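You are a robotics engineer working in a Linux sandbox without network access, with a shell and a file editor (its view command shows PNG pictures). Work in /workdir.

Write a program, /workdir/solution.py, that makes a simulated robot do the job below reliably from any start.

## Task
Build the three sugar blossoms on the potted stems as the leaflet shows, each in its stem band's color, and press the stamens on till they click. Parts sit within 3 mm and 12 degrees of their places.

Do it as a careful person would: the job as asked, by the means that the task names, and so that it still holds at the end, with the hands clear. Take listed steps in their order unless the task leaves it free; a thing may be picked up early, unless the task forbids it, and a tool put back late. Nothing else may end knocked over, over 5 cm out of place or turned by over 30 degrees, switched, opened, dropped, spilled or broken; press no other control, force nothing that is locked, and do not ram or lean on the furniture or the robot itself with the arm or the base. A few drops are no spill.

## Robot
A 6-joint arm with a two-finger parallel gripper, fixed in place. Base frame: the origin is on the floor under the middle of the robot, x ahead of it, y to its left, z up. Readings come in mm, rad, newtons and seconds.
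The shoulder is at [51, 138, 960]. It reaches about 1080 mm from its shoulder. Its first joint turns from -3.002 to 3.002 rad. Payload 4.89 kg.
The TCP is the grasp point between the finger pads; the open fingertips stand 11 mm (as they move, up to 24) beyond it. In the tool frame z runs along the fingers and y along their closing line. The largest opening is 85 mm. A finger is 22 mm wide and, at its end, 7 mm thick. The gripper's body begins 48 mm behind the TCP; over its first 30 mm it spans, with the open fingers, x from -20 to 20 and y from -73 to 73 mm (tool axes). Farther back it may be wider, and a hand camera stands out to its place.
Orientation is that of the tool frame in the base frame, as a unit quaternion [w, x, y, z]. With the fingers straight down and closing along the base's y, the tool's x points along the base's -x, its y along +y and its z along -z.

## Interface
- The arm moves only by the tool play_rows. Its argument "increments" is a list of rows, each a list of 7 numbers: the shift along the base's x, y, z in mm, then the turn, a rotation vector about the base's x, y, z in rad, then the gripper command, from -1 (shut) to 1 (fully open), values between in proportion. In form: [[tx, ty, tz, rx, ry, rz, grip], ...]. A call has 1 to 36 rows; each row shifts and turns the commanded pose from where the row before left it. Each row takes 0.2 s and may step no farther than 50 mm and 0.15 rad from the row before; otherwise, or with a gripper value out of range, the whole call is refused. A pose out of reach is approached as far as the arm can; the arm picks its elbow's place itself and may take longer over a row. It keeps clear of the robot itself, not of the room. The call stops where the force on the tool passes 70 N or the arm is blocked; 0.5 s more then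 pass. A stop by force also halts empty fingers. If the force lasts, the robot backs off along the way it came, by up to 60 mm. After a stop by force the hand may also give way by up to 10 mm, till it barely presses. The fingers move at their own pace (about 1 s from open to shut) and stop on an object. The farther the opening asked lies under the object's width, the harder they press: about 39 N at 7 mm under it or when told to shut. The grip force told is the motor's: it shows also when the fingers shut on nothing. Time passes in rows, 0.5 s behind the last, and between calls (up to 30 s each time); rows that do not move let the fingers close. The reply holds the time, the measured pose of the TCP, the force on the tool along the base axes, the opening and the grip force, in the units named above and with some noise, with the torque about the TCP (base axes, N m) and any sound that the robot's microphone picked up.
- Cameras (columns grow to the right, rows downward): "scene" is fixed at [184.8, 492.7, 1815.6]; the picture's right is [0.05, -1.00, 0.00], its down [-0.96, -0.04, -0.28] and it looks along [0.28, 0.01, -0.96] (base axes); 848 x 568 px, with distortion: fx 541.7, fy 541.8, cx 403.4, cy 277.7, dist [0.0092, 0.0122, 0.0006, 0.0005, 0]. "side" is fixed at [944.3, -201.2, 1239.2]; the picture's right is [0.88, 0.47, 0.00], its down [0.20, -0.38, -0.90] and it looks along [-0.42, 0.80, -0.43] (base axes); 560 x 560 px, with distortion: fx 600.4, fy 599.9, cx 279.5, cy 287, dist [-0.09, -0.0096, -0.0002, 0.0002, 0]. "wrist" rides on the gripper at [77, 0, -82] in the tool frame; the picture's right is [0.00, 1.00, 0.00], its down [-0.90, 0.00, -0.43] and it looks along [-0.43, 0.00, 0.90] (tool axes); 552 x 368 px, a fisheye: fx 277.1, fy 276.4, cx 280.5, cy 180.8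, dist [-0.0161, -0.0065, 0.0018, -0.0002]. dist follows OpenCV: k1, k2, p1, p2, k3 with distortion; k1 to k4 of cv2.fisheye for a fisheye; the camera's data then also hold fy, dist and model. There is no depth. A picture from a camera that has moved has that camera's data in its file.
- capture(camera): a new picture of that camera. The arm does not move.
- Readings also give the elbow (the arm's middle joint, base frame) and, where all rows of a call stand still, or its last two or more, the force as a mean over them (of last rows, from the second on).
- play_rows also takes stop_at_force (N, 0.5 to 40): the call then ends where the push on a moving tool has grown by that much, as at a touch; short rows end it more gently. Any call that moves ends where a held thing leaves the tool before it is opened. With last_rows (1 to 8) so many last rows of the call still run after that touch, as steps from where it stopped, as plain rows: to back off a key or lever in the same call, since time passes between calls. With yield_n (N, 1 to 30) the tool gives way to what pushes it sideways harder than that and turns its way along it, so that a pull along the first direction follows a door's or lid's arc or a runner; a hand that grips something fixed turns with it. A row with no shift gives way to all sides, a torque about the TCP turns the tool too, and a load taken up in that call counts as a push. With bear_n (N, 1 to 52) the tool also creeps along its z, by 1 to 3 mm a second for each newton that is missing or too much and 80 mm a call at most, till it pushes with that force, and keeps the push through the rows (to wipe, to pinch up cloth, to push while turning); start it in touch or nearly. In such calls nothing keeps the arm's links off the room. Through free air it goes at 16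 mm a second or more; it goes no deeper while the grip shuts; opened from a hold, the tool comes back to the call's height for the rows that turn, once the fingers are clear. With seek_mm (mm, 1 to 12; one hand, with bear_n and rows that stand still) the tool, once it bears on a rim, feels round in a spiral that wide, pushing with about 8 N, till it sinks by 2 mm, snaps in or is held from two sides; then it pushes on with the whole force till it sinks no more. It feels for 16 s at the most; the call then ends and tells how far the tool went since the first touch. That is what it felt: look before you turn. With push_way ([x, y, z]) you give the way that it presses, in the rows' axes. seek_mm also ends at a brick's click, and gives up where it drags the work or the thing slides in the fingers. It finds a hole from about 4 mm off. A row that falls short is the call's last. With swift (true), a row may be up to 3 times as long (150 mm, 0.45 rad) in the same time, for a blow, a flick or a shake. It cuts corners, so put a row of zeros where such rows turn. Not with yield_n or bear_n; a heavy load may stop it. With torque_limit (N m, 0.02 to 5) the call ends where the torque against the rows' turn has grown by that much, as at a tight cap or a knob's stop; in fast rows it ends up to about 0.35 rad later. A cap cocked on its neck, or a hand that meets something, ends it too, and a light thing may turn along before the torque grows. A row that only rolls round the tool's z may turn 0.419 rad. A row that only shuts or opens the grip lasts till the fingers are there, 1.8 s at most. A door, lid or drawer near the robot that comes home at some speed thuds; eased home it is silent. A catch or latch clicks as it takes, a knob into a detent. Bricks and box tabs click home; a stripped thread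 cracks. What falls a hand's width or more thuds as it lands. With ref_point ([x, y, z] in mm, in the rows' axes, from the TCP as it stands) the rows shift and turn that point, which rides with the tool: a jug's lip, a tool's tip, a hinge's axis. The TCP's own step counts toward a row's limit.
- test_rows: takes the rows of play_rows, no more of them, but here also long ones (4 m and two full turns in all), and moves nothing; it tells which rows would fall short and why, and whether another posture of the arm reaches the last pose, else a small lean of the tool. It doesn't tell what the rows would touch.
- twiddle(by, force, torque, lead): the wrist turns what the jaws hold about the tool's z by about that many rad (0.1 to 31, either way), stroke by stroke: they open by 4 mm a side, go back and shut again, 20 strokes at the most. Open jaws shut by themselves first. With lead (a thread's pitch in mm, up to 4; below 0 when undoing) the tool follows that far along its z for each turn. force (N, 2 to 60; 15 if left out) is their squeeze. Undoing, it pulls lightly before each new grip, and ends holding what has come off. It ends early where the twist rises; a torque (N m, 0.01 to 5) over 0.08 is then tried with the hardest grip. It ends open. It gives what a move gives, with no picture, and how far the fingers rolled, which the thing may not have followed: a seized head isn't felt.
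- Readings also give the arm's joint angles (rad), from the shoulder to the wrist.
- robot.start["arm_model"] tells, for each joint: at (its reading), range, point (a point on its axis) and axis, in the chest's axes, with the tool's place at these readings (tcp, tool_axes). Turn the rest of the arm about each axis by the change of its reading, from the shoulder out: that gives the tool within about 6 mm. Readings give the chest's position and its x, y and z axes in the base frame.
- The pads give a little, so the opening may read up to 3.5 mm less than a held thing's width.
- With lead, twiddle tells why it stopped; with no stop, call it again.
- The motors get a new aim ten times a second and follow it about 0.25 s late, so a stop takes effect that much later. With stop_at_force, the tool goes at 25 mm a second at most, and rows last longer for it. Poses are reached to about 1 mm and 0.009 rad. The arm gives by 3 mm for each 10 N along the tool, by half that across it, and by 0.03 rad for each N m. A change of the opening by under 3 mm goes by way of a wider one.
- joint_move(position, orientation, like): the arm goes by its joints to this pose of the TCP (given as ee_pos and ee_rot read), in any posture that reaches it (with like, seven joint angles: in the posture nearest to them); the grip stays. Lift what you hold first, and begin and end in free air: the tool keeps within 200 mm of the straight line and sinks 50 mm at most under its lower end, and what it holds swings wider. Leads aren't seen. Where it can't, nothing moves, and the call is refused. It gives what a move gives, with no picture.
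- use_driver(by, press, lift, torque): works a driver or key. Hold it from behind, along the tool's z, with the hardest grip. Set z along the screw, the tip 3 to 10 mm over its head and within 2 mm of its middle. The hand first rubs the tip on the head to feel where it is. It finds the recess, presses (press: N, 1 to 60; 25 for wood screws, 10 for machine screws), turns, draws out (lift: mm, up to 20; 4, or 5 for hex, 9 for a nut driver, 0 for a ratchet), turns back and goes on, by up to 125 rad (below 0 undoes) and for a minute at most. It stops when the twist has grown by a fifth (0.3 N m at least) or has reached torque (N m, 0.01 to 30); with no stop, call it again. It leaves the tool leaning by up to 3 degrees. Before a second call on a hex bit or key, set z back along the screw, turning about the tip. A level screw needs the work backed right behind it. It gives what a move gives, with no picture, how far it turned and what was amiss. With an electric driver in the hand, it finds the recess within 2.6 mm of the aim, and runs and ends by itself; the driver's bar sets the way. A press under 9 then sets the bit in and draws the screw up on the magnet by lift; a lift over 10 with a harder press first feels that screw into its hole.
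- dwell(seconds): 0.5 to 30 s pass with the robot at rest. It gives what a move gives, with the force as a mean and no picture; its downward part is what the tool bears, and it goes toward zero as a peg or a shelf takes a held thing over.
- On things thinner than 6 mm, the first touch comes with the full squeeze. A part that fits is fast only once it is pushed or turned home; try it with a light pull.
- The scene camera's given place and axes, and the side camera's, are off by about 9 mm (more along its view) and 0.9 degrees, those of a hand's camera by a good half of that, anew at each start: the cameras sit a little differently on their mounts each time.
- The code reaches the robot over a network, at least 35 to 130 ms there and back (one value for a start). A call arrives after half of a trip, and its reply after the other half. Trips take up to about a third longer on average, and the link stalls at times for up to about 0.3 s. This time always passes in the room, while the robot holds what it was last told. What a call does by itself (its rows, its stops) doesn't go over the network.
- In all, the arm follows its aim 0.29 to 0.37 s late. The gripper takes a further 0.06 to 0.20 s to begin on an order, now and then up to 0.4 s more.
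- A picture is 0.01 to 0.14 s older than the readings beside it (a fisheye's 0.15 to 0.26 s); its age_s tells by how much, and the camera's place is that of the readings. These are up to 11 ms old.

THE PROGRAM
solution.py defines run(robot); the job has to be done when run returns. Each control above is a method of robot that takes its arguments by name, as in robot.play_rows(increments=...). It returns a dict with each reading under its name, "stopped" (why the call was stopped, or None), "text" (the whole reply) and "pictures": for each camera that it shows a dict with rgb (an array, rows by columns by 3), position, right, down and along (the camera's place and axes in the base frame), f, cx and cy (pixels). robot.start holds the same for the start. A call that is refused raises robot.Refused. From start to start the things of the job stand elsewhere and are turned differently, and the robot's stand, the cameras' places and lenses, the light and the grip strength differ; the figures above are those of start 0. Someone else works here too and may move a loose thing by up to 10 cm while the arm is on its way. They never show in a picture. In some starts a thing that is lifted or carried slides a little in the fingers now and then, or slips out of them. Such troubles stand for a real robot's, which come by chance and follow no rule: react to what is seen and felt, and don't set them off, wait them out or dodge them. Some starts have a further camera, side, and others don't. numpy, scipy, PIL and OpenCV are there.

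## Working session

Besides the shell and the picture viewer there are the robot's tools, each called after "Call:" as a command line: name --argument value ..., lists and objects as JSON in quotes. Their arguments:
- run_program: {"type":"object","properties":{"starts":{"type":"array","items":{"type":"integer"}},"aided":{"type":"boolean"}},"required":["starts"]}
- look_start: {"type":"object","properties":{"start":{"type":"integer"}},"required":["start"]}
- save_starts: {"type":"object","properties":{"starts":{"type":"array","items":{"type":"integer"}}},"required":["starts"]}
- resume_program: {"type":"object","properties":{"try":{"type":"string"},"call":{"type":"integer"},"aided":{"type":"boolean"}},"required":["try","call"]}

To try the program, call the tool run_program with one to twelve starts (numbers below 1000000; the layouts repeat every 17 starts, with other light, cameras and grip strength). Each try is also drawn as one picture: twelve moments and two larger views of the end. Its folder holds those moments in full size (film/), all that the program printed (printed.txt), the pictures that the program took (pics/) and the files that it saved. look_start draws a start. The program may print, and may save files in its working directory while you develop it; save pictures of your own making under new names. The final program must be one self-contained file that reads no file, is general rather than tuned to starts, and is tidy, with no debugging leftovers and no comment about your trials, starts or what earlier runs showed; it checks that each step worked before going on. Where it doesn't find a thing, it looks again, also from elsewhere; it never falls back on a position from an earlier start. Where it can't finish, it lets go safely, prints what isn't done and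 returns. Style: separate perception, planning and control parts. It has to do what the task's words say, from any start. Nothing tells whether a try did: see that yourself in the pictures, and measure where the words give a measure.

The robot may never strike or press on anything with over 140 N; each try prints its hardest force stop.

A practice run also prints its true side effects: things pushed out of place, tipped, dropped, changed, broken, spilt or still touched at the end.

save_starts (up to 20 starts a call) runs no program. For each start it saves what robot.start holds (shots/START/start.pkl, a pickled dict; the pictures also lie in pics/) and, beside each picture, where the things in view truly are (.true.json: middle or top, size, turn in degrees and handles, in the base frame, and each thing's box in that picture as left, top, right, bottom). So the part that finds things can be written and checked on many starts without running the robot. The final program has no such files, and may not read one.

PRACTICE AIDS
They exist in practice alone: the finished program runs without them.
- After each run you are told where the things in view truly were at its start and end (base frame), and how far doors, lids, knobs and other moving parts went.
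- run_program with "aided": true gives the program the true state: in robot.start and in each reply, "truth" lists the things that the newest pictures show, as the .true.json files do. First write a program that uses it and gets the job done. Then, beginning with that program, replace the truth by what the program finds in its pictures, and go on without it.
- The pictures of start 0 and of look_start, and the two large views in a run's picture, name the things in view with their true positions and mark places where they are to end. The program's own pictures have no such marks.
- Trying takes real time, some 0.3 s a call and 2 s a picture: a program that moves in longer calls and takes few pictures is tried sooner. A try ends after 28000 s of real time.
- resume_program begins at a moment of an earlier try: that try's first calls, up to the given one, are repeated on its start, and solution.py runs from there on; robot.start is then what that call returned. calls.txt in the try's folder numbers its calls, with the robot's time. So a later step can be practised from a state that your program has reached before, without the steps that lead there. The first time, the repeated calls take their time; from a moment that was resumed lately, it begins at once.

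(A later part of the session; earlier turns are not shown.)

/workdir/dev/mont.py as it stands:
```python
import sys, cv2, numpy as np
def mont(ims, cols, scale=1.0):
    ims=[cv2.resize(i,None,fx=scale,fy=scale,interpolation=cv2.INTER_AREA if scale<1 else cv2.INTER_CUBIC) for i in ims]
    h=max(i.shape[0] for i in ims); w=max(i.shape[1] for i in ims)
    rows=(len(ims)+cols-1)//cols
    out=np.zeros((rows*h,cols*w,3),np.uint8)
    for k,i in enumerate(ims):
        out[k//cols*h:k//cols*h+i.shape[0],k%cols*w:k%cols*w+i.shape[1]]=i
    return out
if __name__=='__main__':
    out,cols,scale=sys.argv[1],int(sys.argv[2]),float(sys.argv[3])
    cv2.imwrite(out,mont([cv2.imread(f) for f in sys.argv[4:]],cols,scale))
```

View /workdir/dev/m1.png

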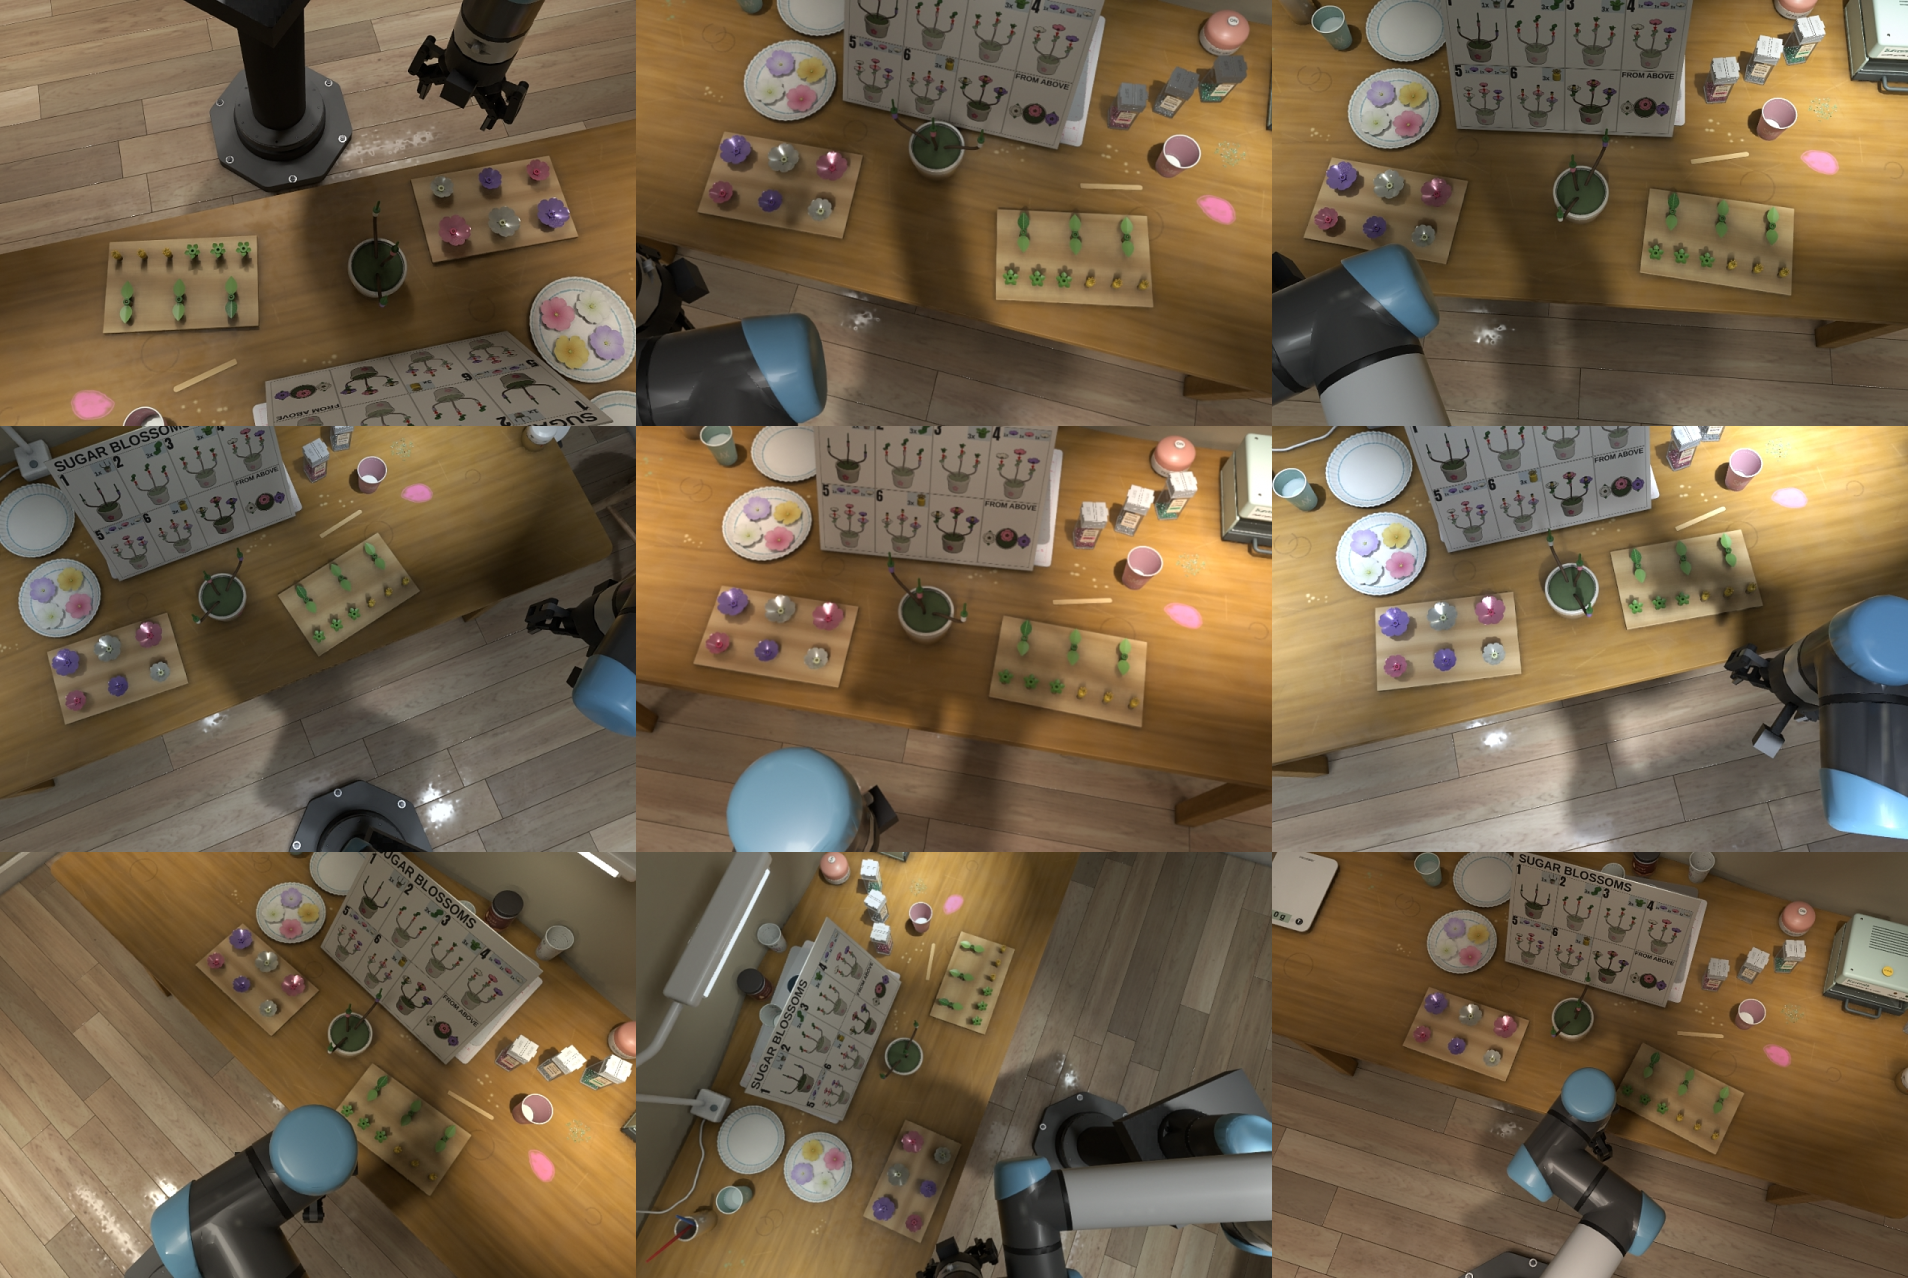

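View /workdir/dev/m2.png

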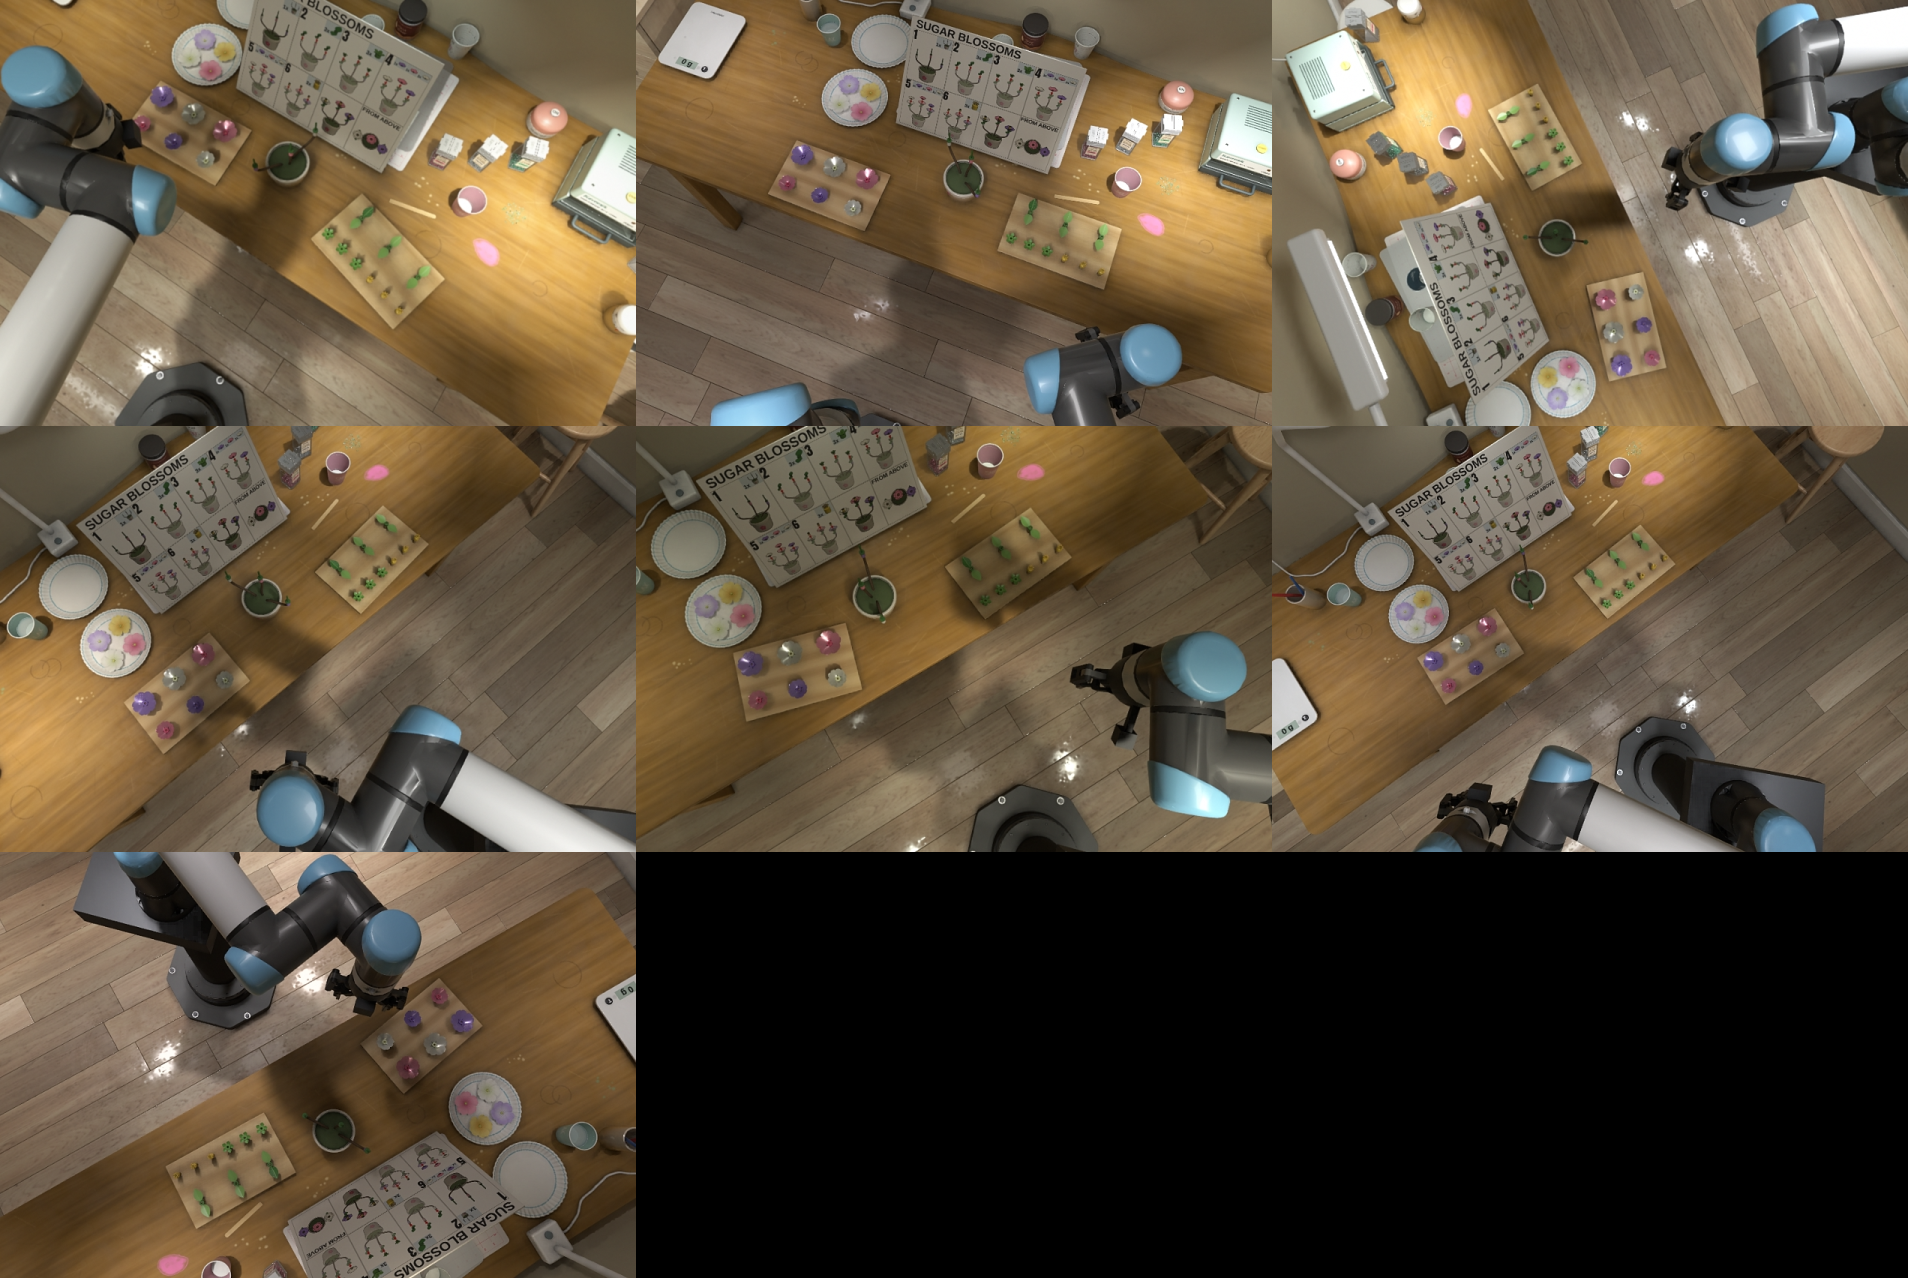

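```bash
cd /workdir; cat > dev/cam.py <<'E'
import numpy as np, cv2, json, pickle
def load(path):
    c=json.load(open(path.replace('.png','.json')))
    c={k:(np.array(v,float) if isinstance(v,list) else v) for k,v in c.items()}
    c['rgb']=cv2.imread(path)[:,:,::-1].copy()
    return c
def K(c): return np.array([[c['f'],0,c['cx']],[0,c['fy'],c['cy']],[0,0,1.]])
def Rm(c): return np.array([c['right'],c['down'],c['along']])
def ray(c,uv):
    uv=np.array(uv,float).reshape(-1,1,2)
    if c['model']=='fisheye': n=cv2.fisheye.undistortPoints(uv,K(c),np.array(c['dist']))
    else: n=cv2.undistortPoints(uv,K(c),np.array(c['dist']))
    d=np.c_[n.reshape(-1,2),np.ones(len(n))]@Rm(c)
    return d/np.linalg.norm(d,axis=1,keepdims=True)
def onz(c,uv,z):
    d=ray(c,uv); return c['position']+d*((z-c['position'][2])/d[:,2:3])
def proj(c,P):
    q=(np.array(P,float).reshape(-1,3)-c['position'])@Rm(c).T
    if c['model']=='fisheye':
        r=np.hypot(q[:,0],q[:,1]); th=np.arctan2(r,q[:,2]); k=c['dist']
        td=th*(1+k[0]*th**2+k[1]*th**4+k[2]*th**6+k[3]*th**8); s=td/np.maximum(r,1e-9)
        return np.c_[c['cx']+c['f']*q[:,0]*s,c['cy']+c['fy']*q[:,1]*s]
    return cv2.projectPoints(q,np.zeros(3),np.zeros(3),K(c),np.array(c['dist']))[0].reshape(-1,2)
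def tri(obs):
    A=np.zeros((3,3));b=np.zeros(3)
    for c,uv in obs:
        d=ray(c,uv)[0];M=np.eye(3)-np.outer(d,d);A+=M;b+=M@c['position']
    return np.linalg.solve(A,b)
E
python3 - <<'E'
import sys; sys.path.insert(0,'dev')
from cam import *
s=load('shots/0/pics/000_scene.png'); d=load('shots/0/pics/000_side.png')
for a,b in [((139,159),(401,127)),((335,16),(546,188)),((395,145),(440,371)),((238,270),(328,262))]:
    print(tri([(s,a),(d,b)]).round())
print(onz(s,[(375,240)],830))
E
```

```text
[ 603.  946. 1017.]
[ 901.  649. 1016.]
[807. 543. 753.]
[501. 849. 748.]
[[548.88206469 564.77335783 830.        ]]
```

```bash
cd /workdir; cat > dev/base.py <<'E'
import numpy as np, cv2, pickle, time
from scipy.spatial.transform import Rotation as Rot
DOWN=np.diag([-1.,1,-1])
CAM=np.array([77.,0,-82])
def ori(yaw,pitch=0.0):
    return Rot.from_euler('ZY',[yaw,-pitch],degrees=True).as_matrix()@DOWN
def quat(q): return Rot.from_quat([q[1],q[2],q[3],q[0]]).as_matrix()
class Arm:
    def __init__(s,robot):
        s.r=robot; s.last=robot.start; s.grip=1.0 if robot.start['grip_width']>80 else -1; s.n=0; s.log=[]
    @property
    def p(s): return np.array(s.last['ee_pos'],float)
    @property
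    def R(s): return quat(s.last['ee_rot'])
    def play(s,rows,**k):
        s.last=s.r.play_rows(increments=[[float(x) for x in r] for r in rows],**k)
        l=s.last
        print('t%.1f'%l['time_s'],l['ee_pos'],l['ee_rot'],'F',l['wrist_force'],'M',l['moment'],'w',l['grip_width'],l['gripper_force'],l['stopped'],list(l.get('pictures',{})),[x for x in l['text'].split('\n') if x.split(':')[0] not in ('time_s','ee_pos','ee_rot','wrist_force','moment','grip_width','gripper_force','joint angles','elbow','chest position','chest axes')])
        return l
    def go(s,p,R=None,step=40,turn=0.13,**k):
        R=s.R if R is None else R
        d=np.array(p,float)-s.p; rv=Rot.from_matrix(R@s.R.T).as_rotvec()
        n=int(max(1,np.ceil(np.linalg.norm(d)/step),np.ceil(np.linalg.norm(rv)/turn)))
        rows=[[*(d/n),*(rv/n),s.grip]]*n
        for i in range(0,n,36): s.play(rows[i:i+36],**k)
        return s.last
    def setgrip(s,g,n=1):
        s.grip=g; return s.play([[0,0,0,0,0,0,g]]*n)
    def shot(s,name,cam='wrist'):
        s.r.dwell(seconds=0.5)
        s.last=s.r.capture(camera=cam)
        pic=dict(s.last['pictures'][cam]); pic['tcp']=s.p; pic['R']=s.R; pic['width']=s.last['grip_width']; pic['truth']=s.last.get('truth')
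        pickle.dump(pic,open(name+'.pkl','wb')); cv2.imwrite(name+'.png',pic['rgb'][:,:,::-1])
        return pic
    def look(s,target,dist,yaw,pitch,up=0):
        R=ori(yaw,pitch); along=R@np.array([-0.43,0,0.903])
        return np.array(target)-along*dist-R@CAM,R
E
cat dev/base.py > solution.py; cat >> solution.py <<'E'
def run(robot):
    a=Arm(robot)
    a.go([590,300,1120],ori(45))
    print(a.last['text'])
    BL,BR,TL=np.array([501,849,750.]),np.array([807,543,750.]),np.array([601,947,1017.])
    def L(u,v): return BL+u*(BR-BL)+v*(TL-BL)
    k=0
    for u,v,d,pi in [(0.88,0.65,170,30),(0.63,0.65,170,30),(0.37,0.65,170,30),(0.12,0.65,170,30),(0.12,0.25,170,15),(0.37,0.25,200,0),(0.63,0.25,200,0),(0.88,0.25,160,15)]:
        p,R=a.look(L(u,v),d,45,pi)
        print('aim',p)
        q=a.p; q[2]=max(q[2],1010); a.go(q)
        q=p.copy(); q[2]=max(q[2],1010); 
        if v<0.5: q[:2]-=10
        a.go(q,R); a.go(p,R)
        a.shot('leaf%d'%k); k+=1
    q=a.p; q[2]=1030; a.go(q)
    a.go([550,565,1030],ori(45)); a.shot('pot_top')
    a.go([550,565,985],ori(45)); a.shot('pot_top2')
    a.go([550,565,1030],ori(45));
    for n,t in [('leafp',[753,369,778]),('calyx',[648,350,781]),('stamen',[749,261,784]),('large',[321,802,782]),('small',[262,740,782])]:
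        a.go([t[0],t[1],1000],ori(45))
        a.go([t[0],t[1],900],ori(45)); a.shot(n+'_hi')
        a.go([t[0],t[1],812],ori(45)); a.shot(n+'_lo')
        a.go([t[0],t[1],1000],ori(45))
E
```

```text
(no output)
```

Call:
run_program --starts '[0]' --aided true

```text
start 0: the program crashed; ended at 8 s after 6 calls; force stops 0; side effects: none; picture: runs/002_start0/film.png
truly, at the start (base frame, mm): potted stems middle [557.0, 562.0, 851.0], turned -114.0 degrees; leaf pair middle [684.0, 427.0, 778.0], turned -41.0 degrees; calyx middle [613.0, 379.0, 781.0], turned -41.0 degrees; large petal ring middle [321.0, 802.0, 782.0], turned -44.0 degrees; small petal ring middle [327.0, 678.0, 782.0], turned -44.0 degrees; leaf pair middle [753.0, 369.0, 778.0], turned -41.0 degrees; calyx middle [648.0, 350.0, 781.0], turned -41.0 degrees; large petal ring middle [386.0, 740.0, 782.0], turned -44.0 degrees; small petal ring middle [197.0, 802.0, 782.0], turned -44.0 degrees; leaf pair middle [821.0, 310.0, 778.0], turned -41.0 degrees; calyx middle [682.0, 321.0, 781.0], turned -41.0 degrees; large petal ring middle [256.0, 864.0, 782.0], turned -44.0 degrees; small petal ring middle [262.0, 740.0, 782.0], turned -44.0 degrees; stamen middle [715.0, 290.0, 784.0], turned 139.0 degrees; stamen middle [749.0, 261.0, 784.0], turned 139.0 degrees; stamen middle [783.0, 232.0, 784.0], turned 139.0 degrees
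truly, at the end (base frame, mm): potted stems middle [557.0, 562.0, 851.0], turned -114.0 degrees; leaf pair middle [684.0, 427.0, 778.0], turned -41.0 degrees; calyx middle [613.0, 379.0, 781.0], turned -41.0 degrees; large petal ring middle [321.0, 802.0, 782.0], turned -44.0 degrees; small petal ring middle [327.0, 678.0, 782.0], turned -44.0 degrees; leaf pair middle [753.0, 369.0, 778.0], turned -41.0 degrees; calyx middle [648.0, 350.0, 781.0], turned -41.0 degrees; large petal ring middle [386.0, 740.0, 782.0], turned -44.0 degrees; small petal ring middle [197.0, 802.0, 782.0], turned -44.0 degrees; leaf pair middle [821.0, 310.0, 778.0], turned -41.0 degrees; calyx middle [682.0, 321.0, 781.0], turned -41.0 degrees; large petal ring middle [256.0, 864.0, 782.0], turned -44.0 degrees; small petal ring middle [262.0, 740.0, 782.0], turned -44.0 degrees; stamen middle [715.0, 290.0, 784.0], turned 139.0 degrees; stamen middle [749.0, 261.0, 784.0], turned 139.0 degrees; stamen middle [783.0, 232.0, 784.0], turned 139.0 degrees
t2.1 [588.8, 299.8, 1119.4] [0.0, -0.384, 0.923, -0.001] F [-0.5, 0.5, -0.2] M [0.02, 0.0, -0.03] w 85.2 0.1 None [] ["joints allow a turn about the tool's z of: [3.491, -2.443]"]
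time_s: 2.1
ee_pos: [588.8, 299.8, 1119.4]
ee_rot: [0.0, -0.384, 0.923, -0.001]
wrist_force: [-0.5, 0.5, -0.2]
moment: [0.02, 0.0, -0.03]
grip_width: 85.2
gripper_force: 0.1
joint angles: [0.293, 0.239, 0.0, 1.361, 1.602, 1.573, -0.494]
elbow: [157.7, 32.6, 1372.8]
joints allow a turn about the tool's z of: [3.491, -2.443]
chest position: [0.1, -0.0, 960.0]
chest axes: [[1.0, 0.0, 0.0], [0.0, 1.0, 0.0], [0.0, 0.0, 1.0]]
aim [812.38564954 620.52564954 987.42947662]
t3.0 [589.0, 299.5, 1119.3] [0.001, -0.383, 0.924, 0.0] F [0.4, -0.1, -0.6] M [-0.02, -0.01, -0.01] w 85.2 0.1 None [] ['mean force: [-0.06, -0.12, -0.03]', "joints allow a turn about the tool's z of: [3.491, -2.443]"]
t6.1 [812.9, 620.3, 1009.9] [0.238, -0.37, 0.893, 0.098] F [0.2, 0.3, 0.0] M [0.04, -0.01, 0.01] w 85.2 0.1 None [] ["joints allow a turn about the tool's z of: [3.142, -2.793]"]
t7.0 [813.0, 620.6, 989.6] [0.239, -0.37, 0.892, 0.099] F [-0.6, 0.9, 0.0] M [-0.01, 0.0, -0.01] w 85.2 0.1 None [] ["joints allow a turn about the tool's z of: [3.142, -2.793]"]
Traceback (most recent call last):
  File "solution.py", line 52, in run
    a.shot('leaf%d'%k); k+=1
    ~~~~~~^^^^^^^^^^^^
  File "solution.py", line 32, in shot
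    pic=dict(s.last['pictures'][cam]); pic['tcp']=s.p; pic['R']=s.R; pic['width']=s.last['grip_width']; pic['truth']=s.last.get('truth')
                                                  ^^^
  File "solution.py", line 12, in p
    def p(s): return np.array(s.last['ee_pos'],float)
                              ~~~~~~^^^^^^^^^^
KeyError: 'ee_pos'
```

```bash
cd /workdir; python3 - <<'E'
s=open('dev/base.py').read()
s=s.replace("""        s.r.dwell(seconds=0.5)
        s.last=s.r.capture(camera=cam)
        pic=dict(s.last['pictures'][cam]);""","""        s.last=s.r.dwell(seconds=0.5)
        c=s.r.capture(camera=cam)
        print('shot',name,s.last['ee_pos'],s.last['ee_rot'],[k for k in c])
        pic=dict(c['pictures'][cam]);""").replace("s.last.get('truth')","c.get('truth')")
old=open('dev/base.py').read()
sol=open('solution.py').read().replace(old,s)
open('dev/base.py','w').write(s); open('solution.py','w').write(sol)
E
```

```text
(no output)
```

Call:
run_program --starts '[0]' --aided true

```text
start 0: the program ran to its end; ended at 95 s after 89 calls; force stops 0; side effects: none; picture: runs/003_start0/film.png
truly, at the start (base frame, mm): potted stems middle [557.0, 562.0, 851.0], turned -114.0 degrees; leaf pair middle [684.0, 427.0, 778.0], turned -41.0 degrees; calyx middle [613.0, 379.0, 781.0], turned -41.0 degrees; large petal ring middle [321.0, 802.0, 782.0], turned -44.0 degrees; small petal ring middle [327.0, 678.0, 782.0], turned -44.0 degrees; leaf pair middle [753.0, 369.0, 778.0], turned -41.0 degrees; calyx middle [648.0, 350.0, 781.0], turned -41.0 degrees; large petal ring middle [386.0, 740.0, 782.0], turned -44.0 degrees; small petal ring middle [197.0, 802.0, 782.0], turned -44.0 degrees; leaf pair middle [821.0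, 310.0, 778.0], turned -41.0 degrees; calyx middle [682.0, 321.0, 781.0], turned -41.0 degrees; large petal ring middle [256.0, 864.0, 782.0], turned -44.0 degrees; small petal ring middle [262.0, 740.0, 782.0], turned -44.0 degrees; stamen middle [715.0, 290.0, 784.0], turned 139.0 degrees; stamen middle [749.0, 261.0, 784.0], turned 139.0 degrees; stamen middle [783.0, 232.0, 784.0], turned 139.0 degrees
truly, at the end (base frame, mm): potted stems middle [557.0, 562.0, 851.0], turned -114.0 degrees; leaf pair middle [684.0, 427.0, 778.0], turned -41.0 degrees; calyx middle [613.0, 379.0, 781.0], turned -41.0 degrees; large petal ring middle [321.0, 802.0, 782.0], turned -44.0 degrees; small petal ring middle [327.0, 678.0, 782.0], turned -44.0 degrees; leaf pair middle [753.0, 369.0, 778.0], turned -41.0 degrees; calyx middle [648.0, 350.0, 781.0], turned -41.0 degrees; large petal ring middle [386.0, 740.0, 782.0], turned -44.0 degrees; small petal ring middle [197.0, 802.0, 782.0], turned -44.0 degrees; leaf pair middle [821.0, 310.0, 778.0], turned -41.0 degrees; calyx middle [682.0, 321.0, 781.0], turned -41.0 degrees; large petal ring middle [256.0, 864.0, 782.0], turned -44.0 degrees; small petal ring middle [262.0, 740.0, 782.0], turned -44.0 degrees; stamen middle [715.0, 290.0, 784.0], turned 139.0 degrees; stamen middle [749.0, 261.0, 784.0], turned 139.0 degrees; stamen middle [783.0, 232.0, 784.0], turned 139.0 degrees
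tamen_hi [747.5, 261.8, 900.8] [0.003, -0.383, 0.924, 0.0] ['stopped', 'text', 'taken', 'truth', 'pictures']
t71.7 [750.3, 259.1, 811.3] [0.0, -0.383, 0.924, -0.002] F [-0.3, -0.2, -0.3] M [-0.01, 0.03, -0.01] w 85.2 0.1 None [] ["joints allow a turn about the tool's z of: [3.665, -2.443]"]
shot stamen_lo [750.1, 259.1, 811.3] [0.0, -0.383, 0.924, -0.002] ['stopped', 'text', 'taken', 'truth', 'pictures']
t74.7 [747.6, 262.9, 999.9] [0.001, -0.383, 0.924, -0.002] F [0.0, 1.3, -0.5] M [-0.03, 0.0, -0.02] w 85.2 0.0 None [] ["joints allow a turn about the tool's z of: [3.665, -2.443]"]
t79.9 [322.5, 800.4, 999.5] [-0.002, -0.382, 0.924, 0.002] F [-1.5, 0.4, -0.4] M [0.04, -0.02, 0.0] w 85.2 0.2 None [] ["joints allow a turn about the tool's z of: [2.618, -3.316]"]
t81.2 [322.5, 804.0, 901.8] [0.0, -0.382, 0.924, -0.001] F [0.3, -0.2, 0.7] M [-0.02, 0.0, -0.02] w 85.2 0.0 None [] ["joints allow a turn about the tool's z of: [2.618, -3.316]"]
shot large_hi [322.5, 804.0, 902.0] [0.0, -0.382, 0.924, -0.001] ['stopped', 'text', 'taken', 'truth', 'pictures']
t83.7 [319.4, 801.6, 809.4] [0.0, -0.382, 0.924, -0.001] F [-0.2, 0.8, 0.5] M [-0.04, -0.04, 0.03] w 85.2 0.0 None [] ["joints allow a turn about the tool's z of: [2.618, -3.316]"]
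shot large_lo [319.4, 801.5, 809.5] [0.0, -0.382, 0.924, -0.001] ['stopped', 'text', 'taken', 'truth', 'pictures']
t87.4 [320.1, 803.4, 1000.8] [0.0, -0.382, 0.924, -0.001] F [0.2, -1.1, 0.6] M [0.02, 0.0, -0.01] w 85.2 0.0 None [] ["joints allow a turn about the tool's z of: [2.618, -3.316]"]
t88.7 [259.2, 739.2, 998.9] [0.002, -0.386, 0.922, 0.003] F [0.4, 0.0, -0.2] M [0.03, 0.0, 0.01] w 85.2 0.1 None [] ["joints allow a turn about the tool's z of: [2.618, -3.316]"]
t90.0 [261.8, 738.8, 900.5] [0.0, -0.382, 0.924, -0.001] F [-0.2, -0.9, 0.0] M [0.01, -0.02, 0.01] w 85.2 0.1 None [] ["joints allow a turn about the tool's z of: [2.618, -3.316]"]
shot small_hi [261.8, 738.9, 900.8] [0.0, -0.382, 0.924, -0.001] ['stopped', 'text', 'taken', 'truth', 'pictures']
t92.5 [263.4, 738.5, 811.3] [-0.001, -0.382, 0.924, 0.0] F [-0.4, -0.5, -1.0] M [-0.03, -0.01, -0.02] w 85.2 0.0 None [] ["joints allow a turn about the tool's z of: [2.618, -3.316]"]
shot small_lo [263.4, 738.0, 811.0] [-0.001, -0.382, 0.924, 0.002] ['stopped', 'text', 'taken', 'truth', 'pictures']
t95.4 [264.6, 742.2, 999.8] [0.0, -0.382, 0.924, -0.001] F [0.2, -0.1, -0.8] M [-0.05, 0.0, -0.01] w 85.2 0.0 None [] ["joints allow a turn about the tool's z of: [2.618, -3.316]"]
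```

```bash
cd /workdir; ls runs/003_start0 runs/003_start0/*/ . | head -120; cut -c1-150 runs/003_start0/printed.txt | head -70
```

```text
.:
dev
pics
runs
shots
solution.py
start0

runs/003_start0:
calls.txt
calyx_hi.pkl
calyx_hi.png
calyx_lo.pkl
calyx_lo.png
film
film.png
large_hi.pkl
large_hi.png
large_lo.pkl
large_lo.png
leaf0.pkl
leaf0.png
leaf1.pkl
leaf1.png
leaf2.pkl
leaf2.png
leaf3.pkl
leaf3.png
leaf4.pkl
leaf4.png
leaf5.pkl
leaf5.png
leaf6.pkl
leaf6.png
leaf7.pkl
leaf7.png
leafp_hi.pkl
leafp_hi.png
leafp_lo.pkl
leafp_lo.png
pics
pot_top.pkl
pot_top.png
pot_top2.pkl
pot_top2.png
printed.txt
small_hi.pkl
small_hi.png
small_lo.pkl
small_lo.png
solution.py
stamen_hi.pkl
stamen_hi.png
stamen_lo.pkl
stamen_lo.png

runs/003_start0/film/:
00_0s.png
01_11s.png
02_16s.png
03_28s.png
04_33s.png
05_45s.png
06_52s.png
07_63s.png
08_69s.png
09_80s.png
10_87s.png
11_95s.png

runs/003_start0/pics/:
000_scene.json
000_scene.png
000_side.json
000_side.png
000_wrist.json
000_wrist.png
007_wrist.json
007_wrist.png
013_wrist.json
013_wrist.png
019_wrist.json
019_wrist.png
024_wrist.json
024_wrist.png
030_wrist.json
030_wrist.png
036_wrist.json
036_wrist.png
042_wrist.json
042_wrist.png
048_wrist.json
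048_wrist.png
053_wrist.json
053_wrist.png
056_wrist.json
056_wrist.png
062_wrist.json
062_wrist.png
065_wrist.json
065_wrist.png
071_wrist.json
071_wrist.png
075_wrist.json
075_wrist.png
081_wrist.json
081_wrist.png
084_wrist.json
084_wrist.png
091_wrist.json
091_wrist.png
094_wrist.json
094_wrist.png
100_wrist.json
100_wrist.png
104_wrist.json
104_wrist.png
t2.1 [589.1, 299.9, 1119.0] [0.001, -0.383, 0.924, -0.001] F [-0.6, 0.5, -0.3] M [0.02, -0.01, -0.03] w 85.2 0.1 None [] ["joints allow a turn about t
time_s: 2.1
ee_pos: [589.1, 299.9, 1119.0]
ee_rot: [0.001, -0.383, 0.924, -0.001]
wrist_force: [-0.6, 0.5, -0.3]
moment: [0.02, -0.01, -0.03]
grip_width: 85.2
gripper_force: 0.1
joint angles: [0.293, 0.241, 0.0, 1.361, 1.604, 1.573, -0.49]
elbow: [157.7, 32.6, 1372.8]
joints allow a turn about the tool's z of: [3.491, -2.443]
chest position: [0.1, 0.1, 960.0]
chest axes: [[1.0, 0.0, 0.0], [0.0, 1.0, -0.0001], [0.0, 0.0001, 1.0]]
aim [812.38564954 620.52564954 987.42947662]
t3.0 [589.2, 299.6, 1119.1] [0.002, -0.382, 0.924, 0.0] F [0.4, -0.1, -0.6] M [-0.02, -0.01, -0.01] w 85.2 0.1 None [] ['mean force: [-0.06, -0.11, -0
t5.9 [812.6, 620.1, 1009.9] [0.236, -0.37, 0.893, 0.099] F [0.2, 0.3, 0.2] M [0.03, 0.0, 0.0] w 85.2 0.1 None [] ["joints allow a turn about the tool'
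t6.8 [813.5, 620.5, 989.4] [0.242, -0.37, 0.892, 0.097] F [-0.5, 0.9, 0.1] M [-0.01, 0.02, -0.01] w 85.2 0.1 None [] ["joints allow a turn about the t
shot leaf0 [813.2, 620.4, 988.9] [0.242, -0.37, 0.892, 0.097] ['stopped', 'text', 'taken', 'truth', 'pictures']
aim [735.88564954 697.02564954 987.42947662]
t8.9 [814.4, 620.5, 1008.3] [0.241, -0.37, 0.892, 0.097] F [0.1, -0.1, -0.3] M [-0.02, 0.0, 0.0] w 85.2 0.0 None [] ["joints allow a turn about the to
t10.2 [736.1, 696.6, 1008.8] [0.238, -0.369, 0.893, 0.099] F [0.1, 0.2, -0.1] M [0.0, -0.01, -0.03] w 85.2 0.1 None [] ["joints allow a turn about the
t11.1 [733.7, 697.3, 989.1] [0.238, -0.369, 0.893, 0.1] F [-0.8, -0.1, -0.8] M [-0.02, 0.0, 0.01] w 85.2 0.2 None [] ["joints allow a turn about the t
shot leaf1 [733.7, 697.2, 989.2] [0.238, -0.369, 0.893, 0.1] ['stopped', 'text', 'taken', 'truth', 'pictures']
aim [656.32564954 776.58564954 987.42947662]
t13.2 [734.1, 697.1, 1010.0] [0.238, -0.369, 0.893, 0.1] F [0.5, -0.2, -0.3] M [-0.04, -0.01, 0.01] w 85.2 0.0 None [] ["joints allow a turn about the
t14.5 [657.3, 778.2, 1010.2] [0.242, -0.37, 0.892, 0.099] F [-0.4, 0.9, 0.3] M [-0.01, -0.03, 0.0] w 85.2 0.1 None [] ["joints allow a turn about the 
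t15.4 [655.6, 777.1, 989.1] [0.238, -0.37, 0.892, 0.101] F [0.4, 0.4, -0.4] M [0.01, -0.05, -0.01] w 85.2 0.0 None [] ["joints allow a turn about the 
shot leaf2 [655.7, 777.1, 988.4] [0.238, -0.37, 0.892, 0.101] ['stopped', 'text', 'taken', 'truth', 'pictures']
aim [579.82564954 853.08564954 987.42947662]
t17.5 [654.4, 775.9, 1008.1] [0.237, -0.37, 0.893, 0.101] F [0.0, -0.6, -0.8] M [0.0, -0.03, -0.01] w 85.2 0.1 None [] ["joints allow a turn about the
t18.9 [577.9, 855.0, 1012.9] [0.24, -0.371, 0.892, 0.097] F [0.0, 0.7, -0.1] M [0.04, 0.0, 0.0] w 85.2 0.1 None [] ["joints allow a turn about the too
t19.9 [580.7, 852.6, 988.5] [0.24, -0.371, 0.892, 0.1] F [0.7, 0.6, -0.1] M [0.02, 0.02, 0.01] w 85.2 0.2 None [] ["joints allow a turn about the tool
shot leaf3 [580.6, 852.4, 988.4] [0.239, -0.37, 0.892, 0.099] ['stopped', 'text', 'taken', 'truth', 'pictures']
aim [552.29651123 826.35651123 886.83275011]
t22.0 [580.6, 851.2, 1008.4] [0.239, -0.37, 0.892, 0.099] F [-0.1, 0.2, -0.8] M [0.01, 0.0, 0.01] w 85.2 0.1 None [] ["joints allow a turn about the t
t23.5 [549.0, 820.6, 1009.6] [0.143, -0.378, 0.912, 0.062] F [0.2, 0.5, -0.1] M [0.01, 0.01, 0.0] w 85.2 0.1 None [] ['out of reach, approached as far
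t25.1 [553.2, 826.7, 884.9] [0.123, -0.381, 0.915, 0.049] F [0.4, 0.4, 0.3] M [0.0, 0.0, 0.0] w 85.2 0.0 None [] ["joints allow a turn about the tool'
shot leaf4 [553.3, 826.7, 885.1] [0.123, -0.381, 0.915, 0.049] ['stopped', 'text', 'taken', 'truth', 'pictures']
aim [632.85603897 753.91603897 915.35      ]
t27.7 [552.8, 826.5, 945.2] [0.124, -0.381, 0.915, 0.05] F [-0.3, -0.4, 0.0] M [0.01, 0.0, -0.03] w 85.2 0.0 None [] ['out of reach, approached as far
t28.6 [557.1, 817.9, 950.8] [0.114, -0.381, 0.916, 0.049] F [-0.2, 1.3, 0.4] M [0.01, -0.02, -0.02] w 85.2 0.0 None [] ['out of reach, approached as f
t29.5 [564.2, 808.1, 946.1] [0.103, -0.381, 0.918, 0.045] F [0.3, 0.2, -0.3] M [0.01, 0.02, -0.01] w 85.2 0.0 None [] ['out of reach, approached as fa
shot leaf5 [564.0, 808.1, 946.3] [0.103, -0.381, 0.918, 0.044] ['stopped', 'text', 'taken', 'truth', 'pictures']
aim [712.41603897 674.35603897 915.35      ]
t31.6 [563.9, 806.9, 956.6] [0.106, -0.381, 0.917, 0.046] F [-0.4, -0.3, 0.2] M [-0.01, 0.0, 0.03] w 85.2 0.0 None [] ['out of reach, approached as fa
t32.9 [585.1, 781.5, 964.7] [0.092, -0.381, 0.919, 0.041] F [-1.0, 0.0, -0.2] M [-0.01, 0.0, -0.02] w 85.2 0.1 None [] ['out of reach, approached as f
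t34.0 [601.9, 765.9, 957.6] [0.081, -0.381, 0.92, 0.037] F [-0.1, -0.4, 0.4] M [0.0, -0.02, -0.02] w 85.2 0.1 None [] ['out of reach, approached as fa
shot leaf6 [601.8, 766.0, 957.4] [0.081, -0.382, 0.92, 0.036] ['stopped', 'text', 'taken', 'truth', 'pictures']
aim [789.44607054 598.38607054 879.2233618 ]
t36.1 [600.8, 764.5, 967.7] [0.083, -0.381, 0.92, 0.037] F [0.1, 0.1, 0.6] M [-0.05, 0.0, -0.01] w 85.2 0.1 None [] ['out of reach, approached as far 
t38.2 [776.4, 588.4, 1009.4] [0.121, -0.382, 0.915, 0.049] F [0.1, 0.3, 0.4] M [0.0, 0.01, 0.0] w 85.2 0.0 None [] ["joints allow a turn about the too
t39.7 [790.6, 598.8, 880.0] [0.12, -0.377, 0.917, 0.051] F [0.5, 0.7, -0.9] M [0.03, 0.01, 0.01] w 85.2 0.0 None [] ["joints allow a turn about the to
shot leaf7 [790.6, 598.8, 879.9] [0.12, -0.377, 0.917, 0.051] ['stopped', 'text', 'taken', 'truth', 'pictures']
t42.4 [790.9, 597.3, 1015.3] [0.124, -0.377, 0.916, 0.052] F [0.7, -0.1, 0.6] M [-0.04, 0.0, -0.02] w 85.2 0.1 None [] ['out of reach, approached as f
t44.6 [548.7, 565.8, 1029.8] [0.001, -0.381, 0.925, -0.001] F [0.1, 0.7, 0.1] M [0.0, 0.02, 0.0] w 85.2 0.1 None [] ["joints allow a turn about the to
shot pot_top [549.1, 565.5, 1029.4] [-0.001, -0.381, 0.925, -0.001] ['stopped', 'text', 'taken', 'truth', 'pictures']
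t46.9 [549.4, 565.4, 985.5] [-0.001, -0.384, 0.923, -0.001] F [-0.5, 0.3, -0.3] M [0.04, 0.0, -0.05] w 85.2 0.0 None [] ["joints allow a turn about th
shot pot_top2 [549.3, 565.4, 985.4] [-0.001, -0.384, 0.923, -0.001] ['stopped', 'text', 'taken', 'truth', 'pictures']
t49.2 [552.2, 564.6, 1032.3] [0.0, -0.384, 0.923, -0.001] F [0.0, 0.1, -0.3] M [-0.02, 0.0, -0.02] w 85.2 0.2 None [] ["joints allow a turn about the 
t51.5 [753.3, 368.5, 999.4] [0.001, -0.381, 0.925, 0.003] F [-0.1, -0.7, -0.9] M [0.02, 0.02, 0.03] w 85.2 0.1 None [] ["joints allow a turn about the
t52.8 [752.1, 370.2, 900.8] [0.001, -0.381, 0.925, 0.001] F [-0.5, 0.7, 0.2] M [-0.01, -0.02, 0.01] w 85.2 0.1 None [] ["joints allow a turn about the
shot leafp_hi [752.1, 370.1, 901.1] [0.001, -0.381, 0.925, 0.001] ['stopped', 'text', 'taken', 'truth', 'pictures']
t55.3 [753.5, 368.9, 810.4] [-0.001, -0.385, 0.923, -0.002] F [0.0, 0.8, 0.9] M [0.02, 0.03, -0.02] w 85.2 0.0 None [] ["joints allow a turn about the
shot leafp_lo [753.9, 369.0, 811.4] [0.0, -0.385, 0.923, -0.003] ['stopped', 'text', 'taken', 'truth', 'pictures']
t58.2 [753.1, 368.1, 1001.1] [-0.002, -0.382, 0.924, 0.0] F [0.0, -0.1, 0.4] M [-0.02, 0.02, -0.01] w 85.2 0.0 None [] ["joints allow a turn about the
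t59.6 [647.5, 348.6, 998.5] [0.001, -0.383, 0.924, 0.0] F [0.0, 0.2, 0.2] M [-0.02, 0.0, 0.02] w 85.2 0.0 None [] ["joints allow a turn about the tool
t60.9 [647.0, 349.7, 898.2] [0.0, -0.383, 0.924, 0.0] F [-0.4, 0.4, 0.0] M [0.02, 0.0, 0.0] w 85.2 0.0 None [] ["joints allow a turn about the tool's 
shot calyx_hi [646.8, 349.6, 898.5] [0.001, -0.383, 0.924, 0.0] ['stopped', 'text', 'taken', 'truth', 'pictures']
t63.4 [646.7, 349.8, 813.9] [-0.002, -0.383, 0.924, 0.0] F [-0.5, -0.3, 0.3] M [0.01, 0.04, 0.04] w 85.2 0.1 None [] ["joints allow a turn about the t
shot calyx_lo [646.9, 349.7, 813.9] [-0.001, -0.383, 0.924, 0.001] ['stopped', 'text', 'taken', 'truth', 'pictures']
```

```bash
cd /workdir; R=runs/003_start0; python3 dev/mont.py dev/m1.png 2 1.8 $R/leaf{3,2,1,0}.png; python3 dev/mont.py dev/m2.png 2 1.8 $R/leaf{4,5,6,7}.png
```

```text
(no output)
```

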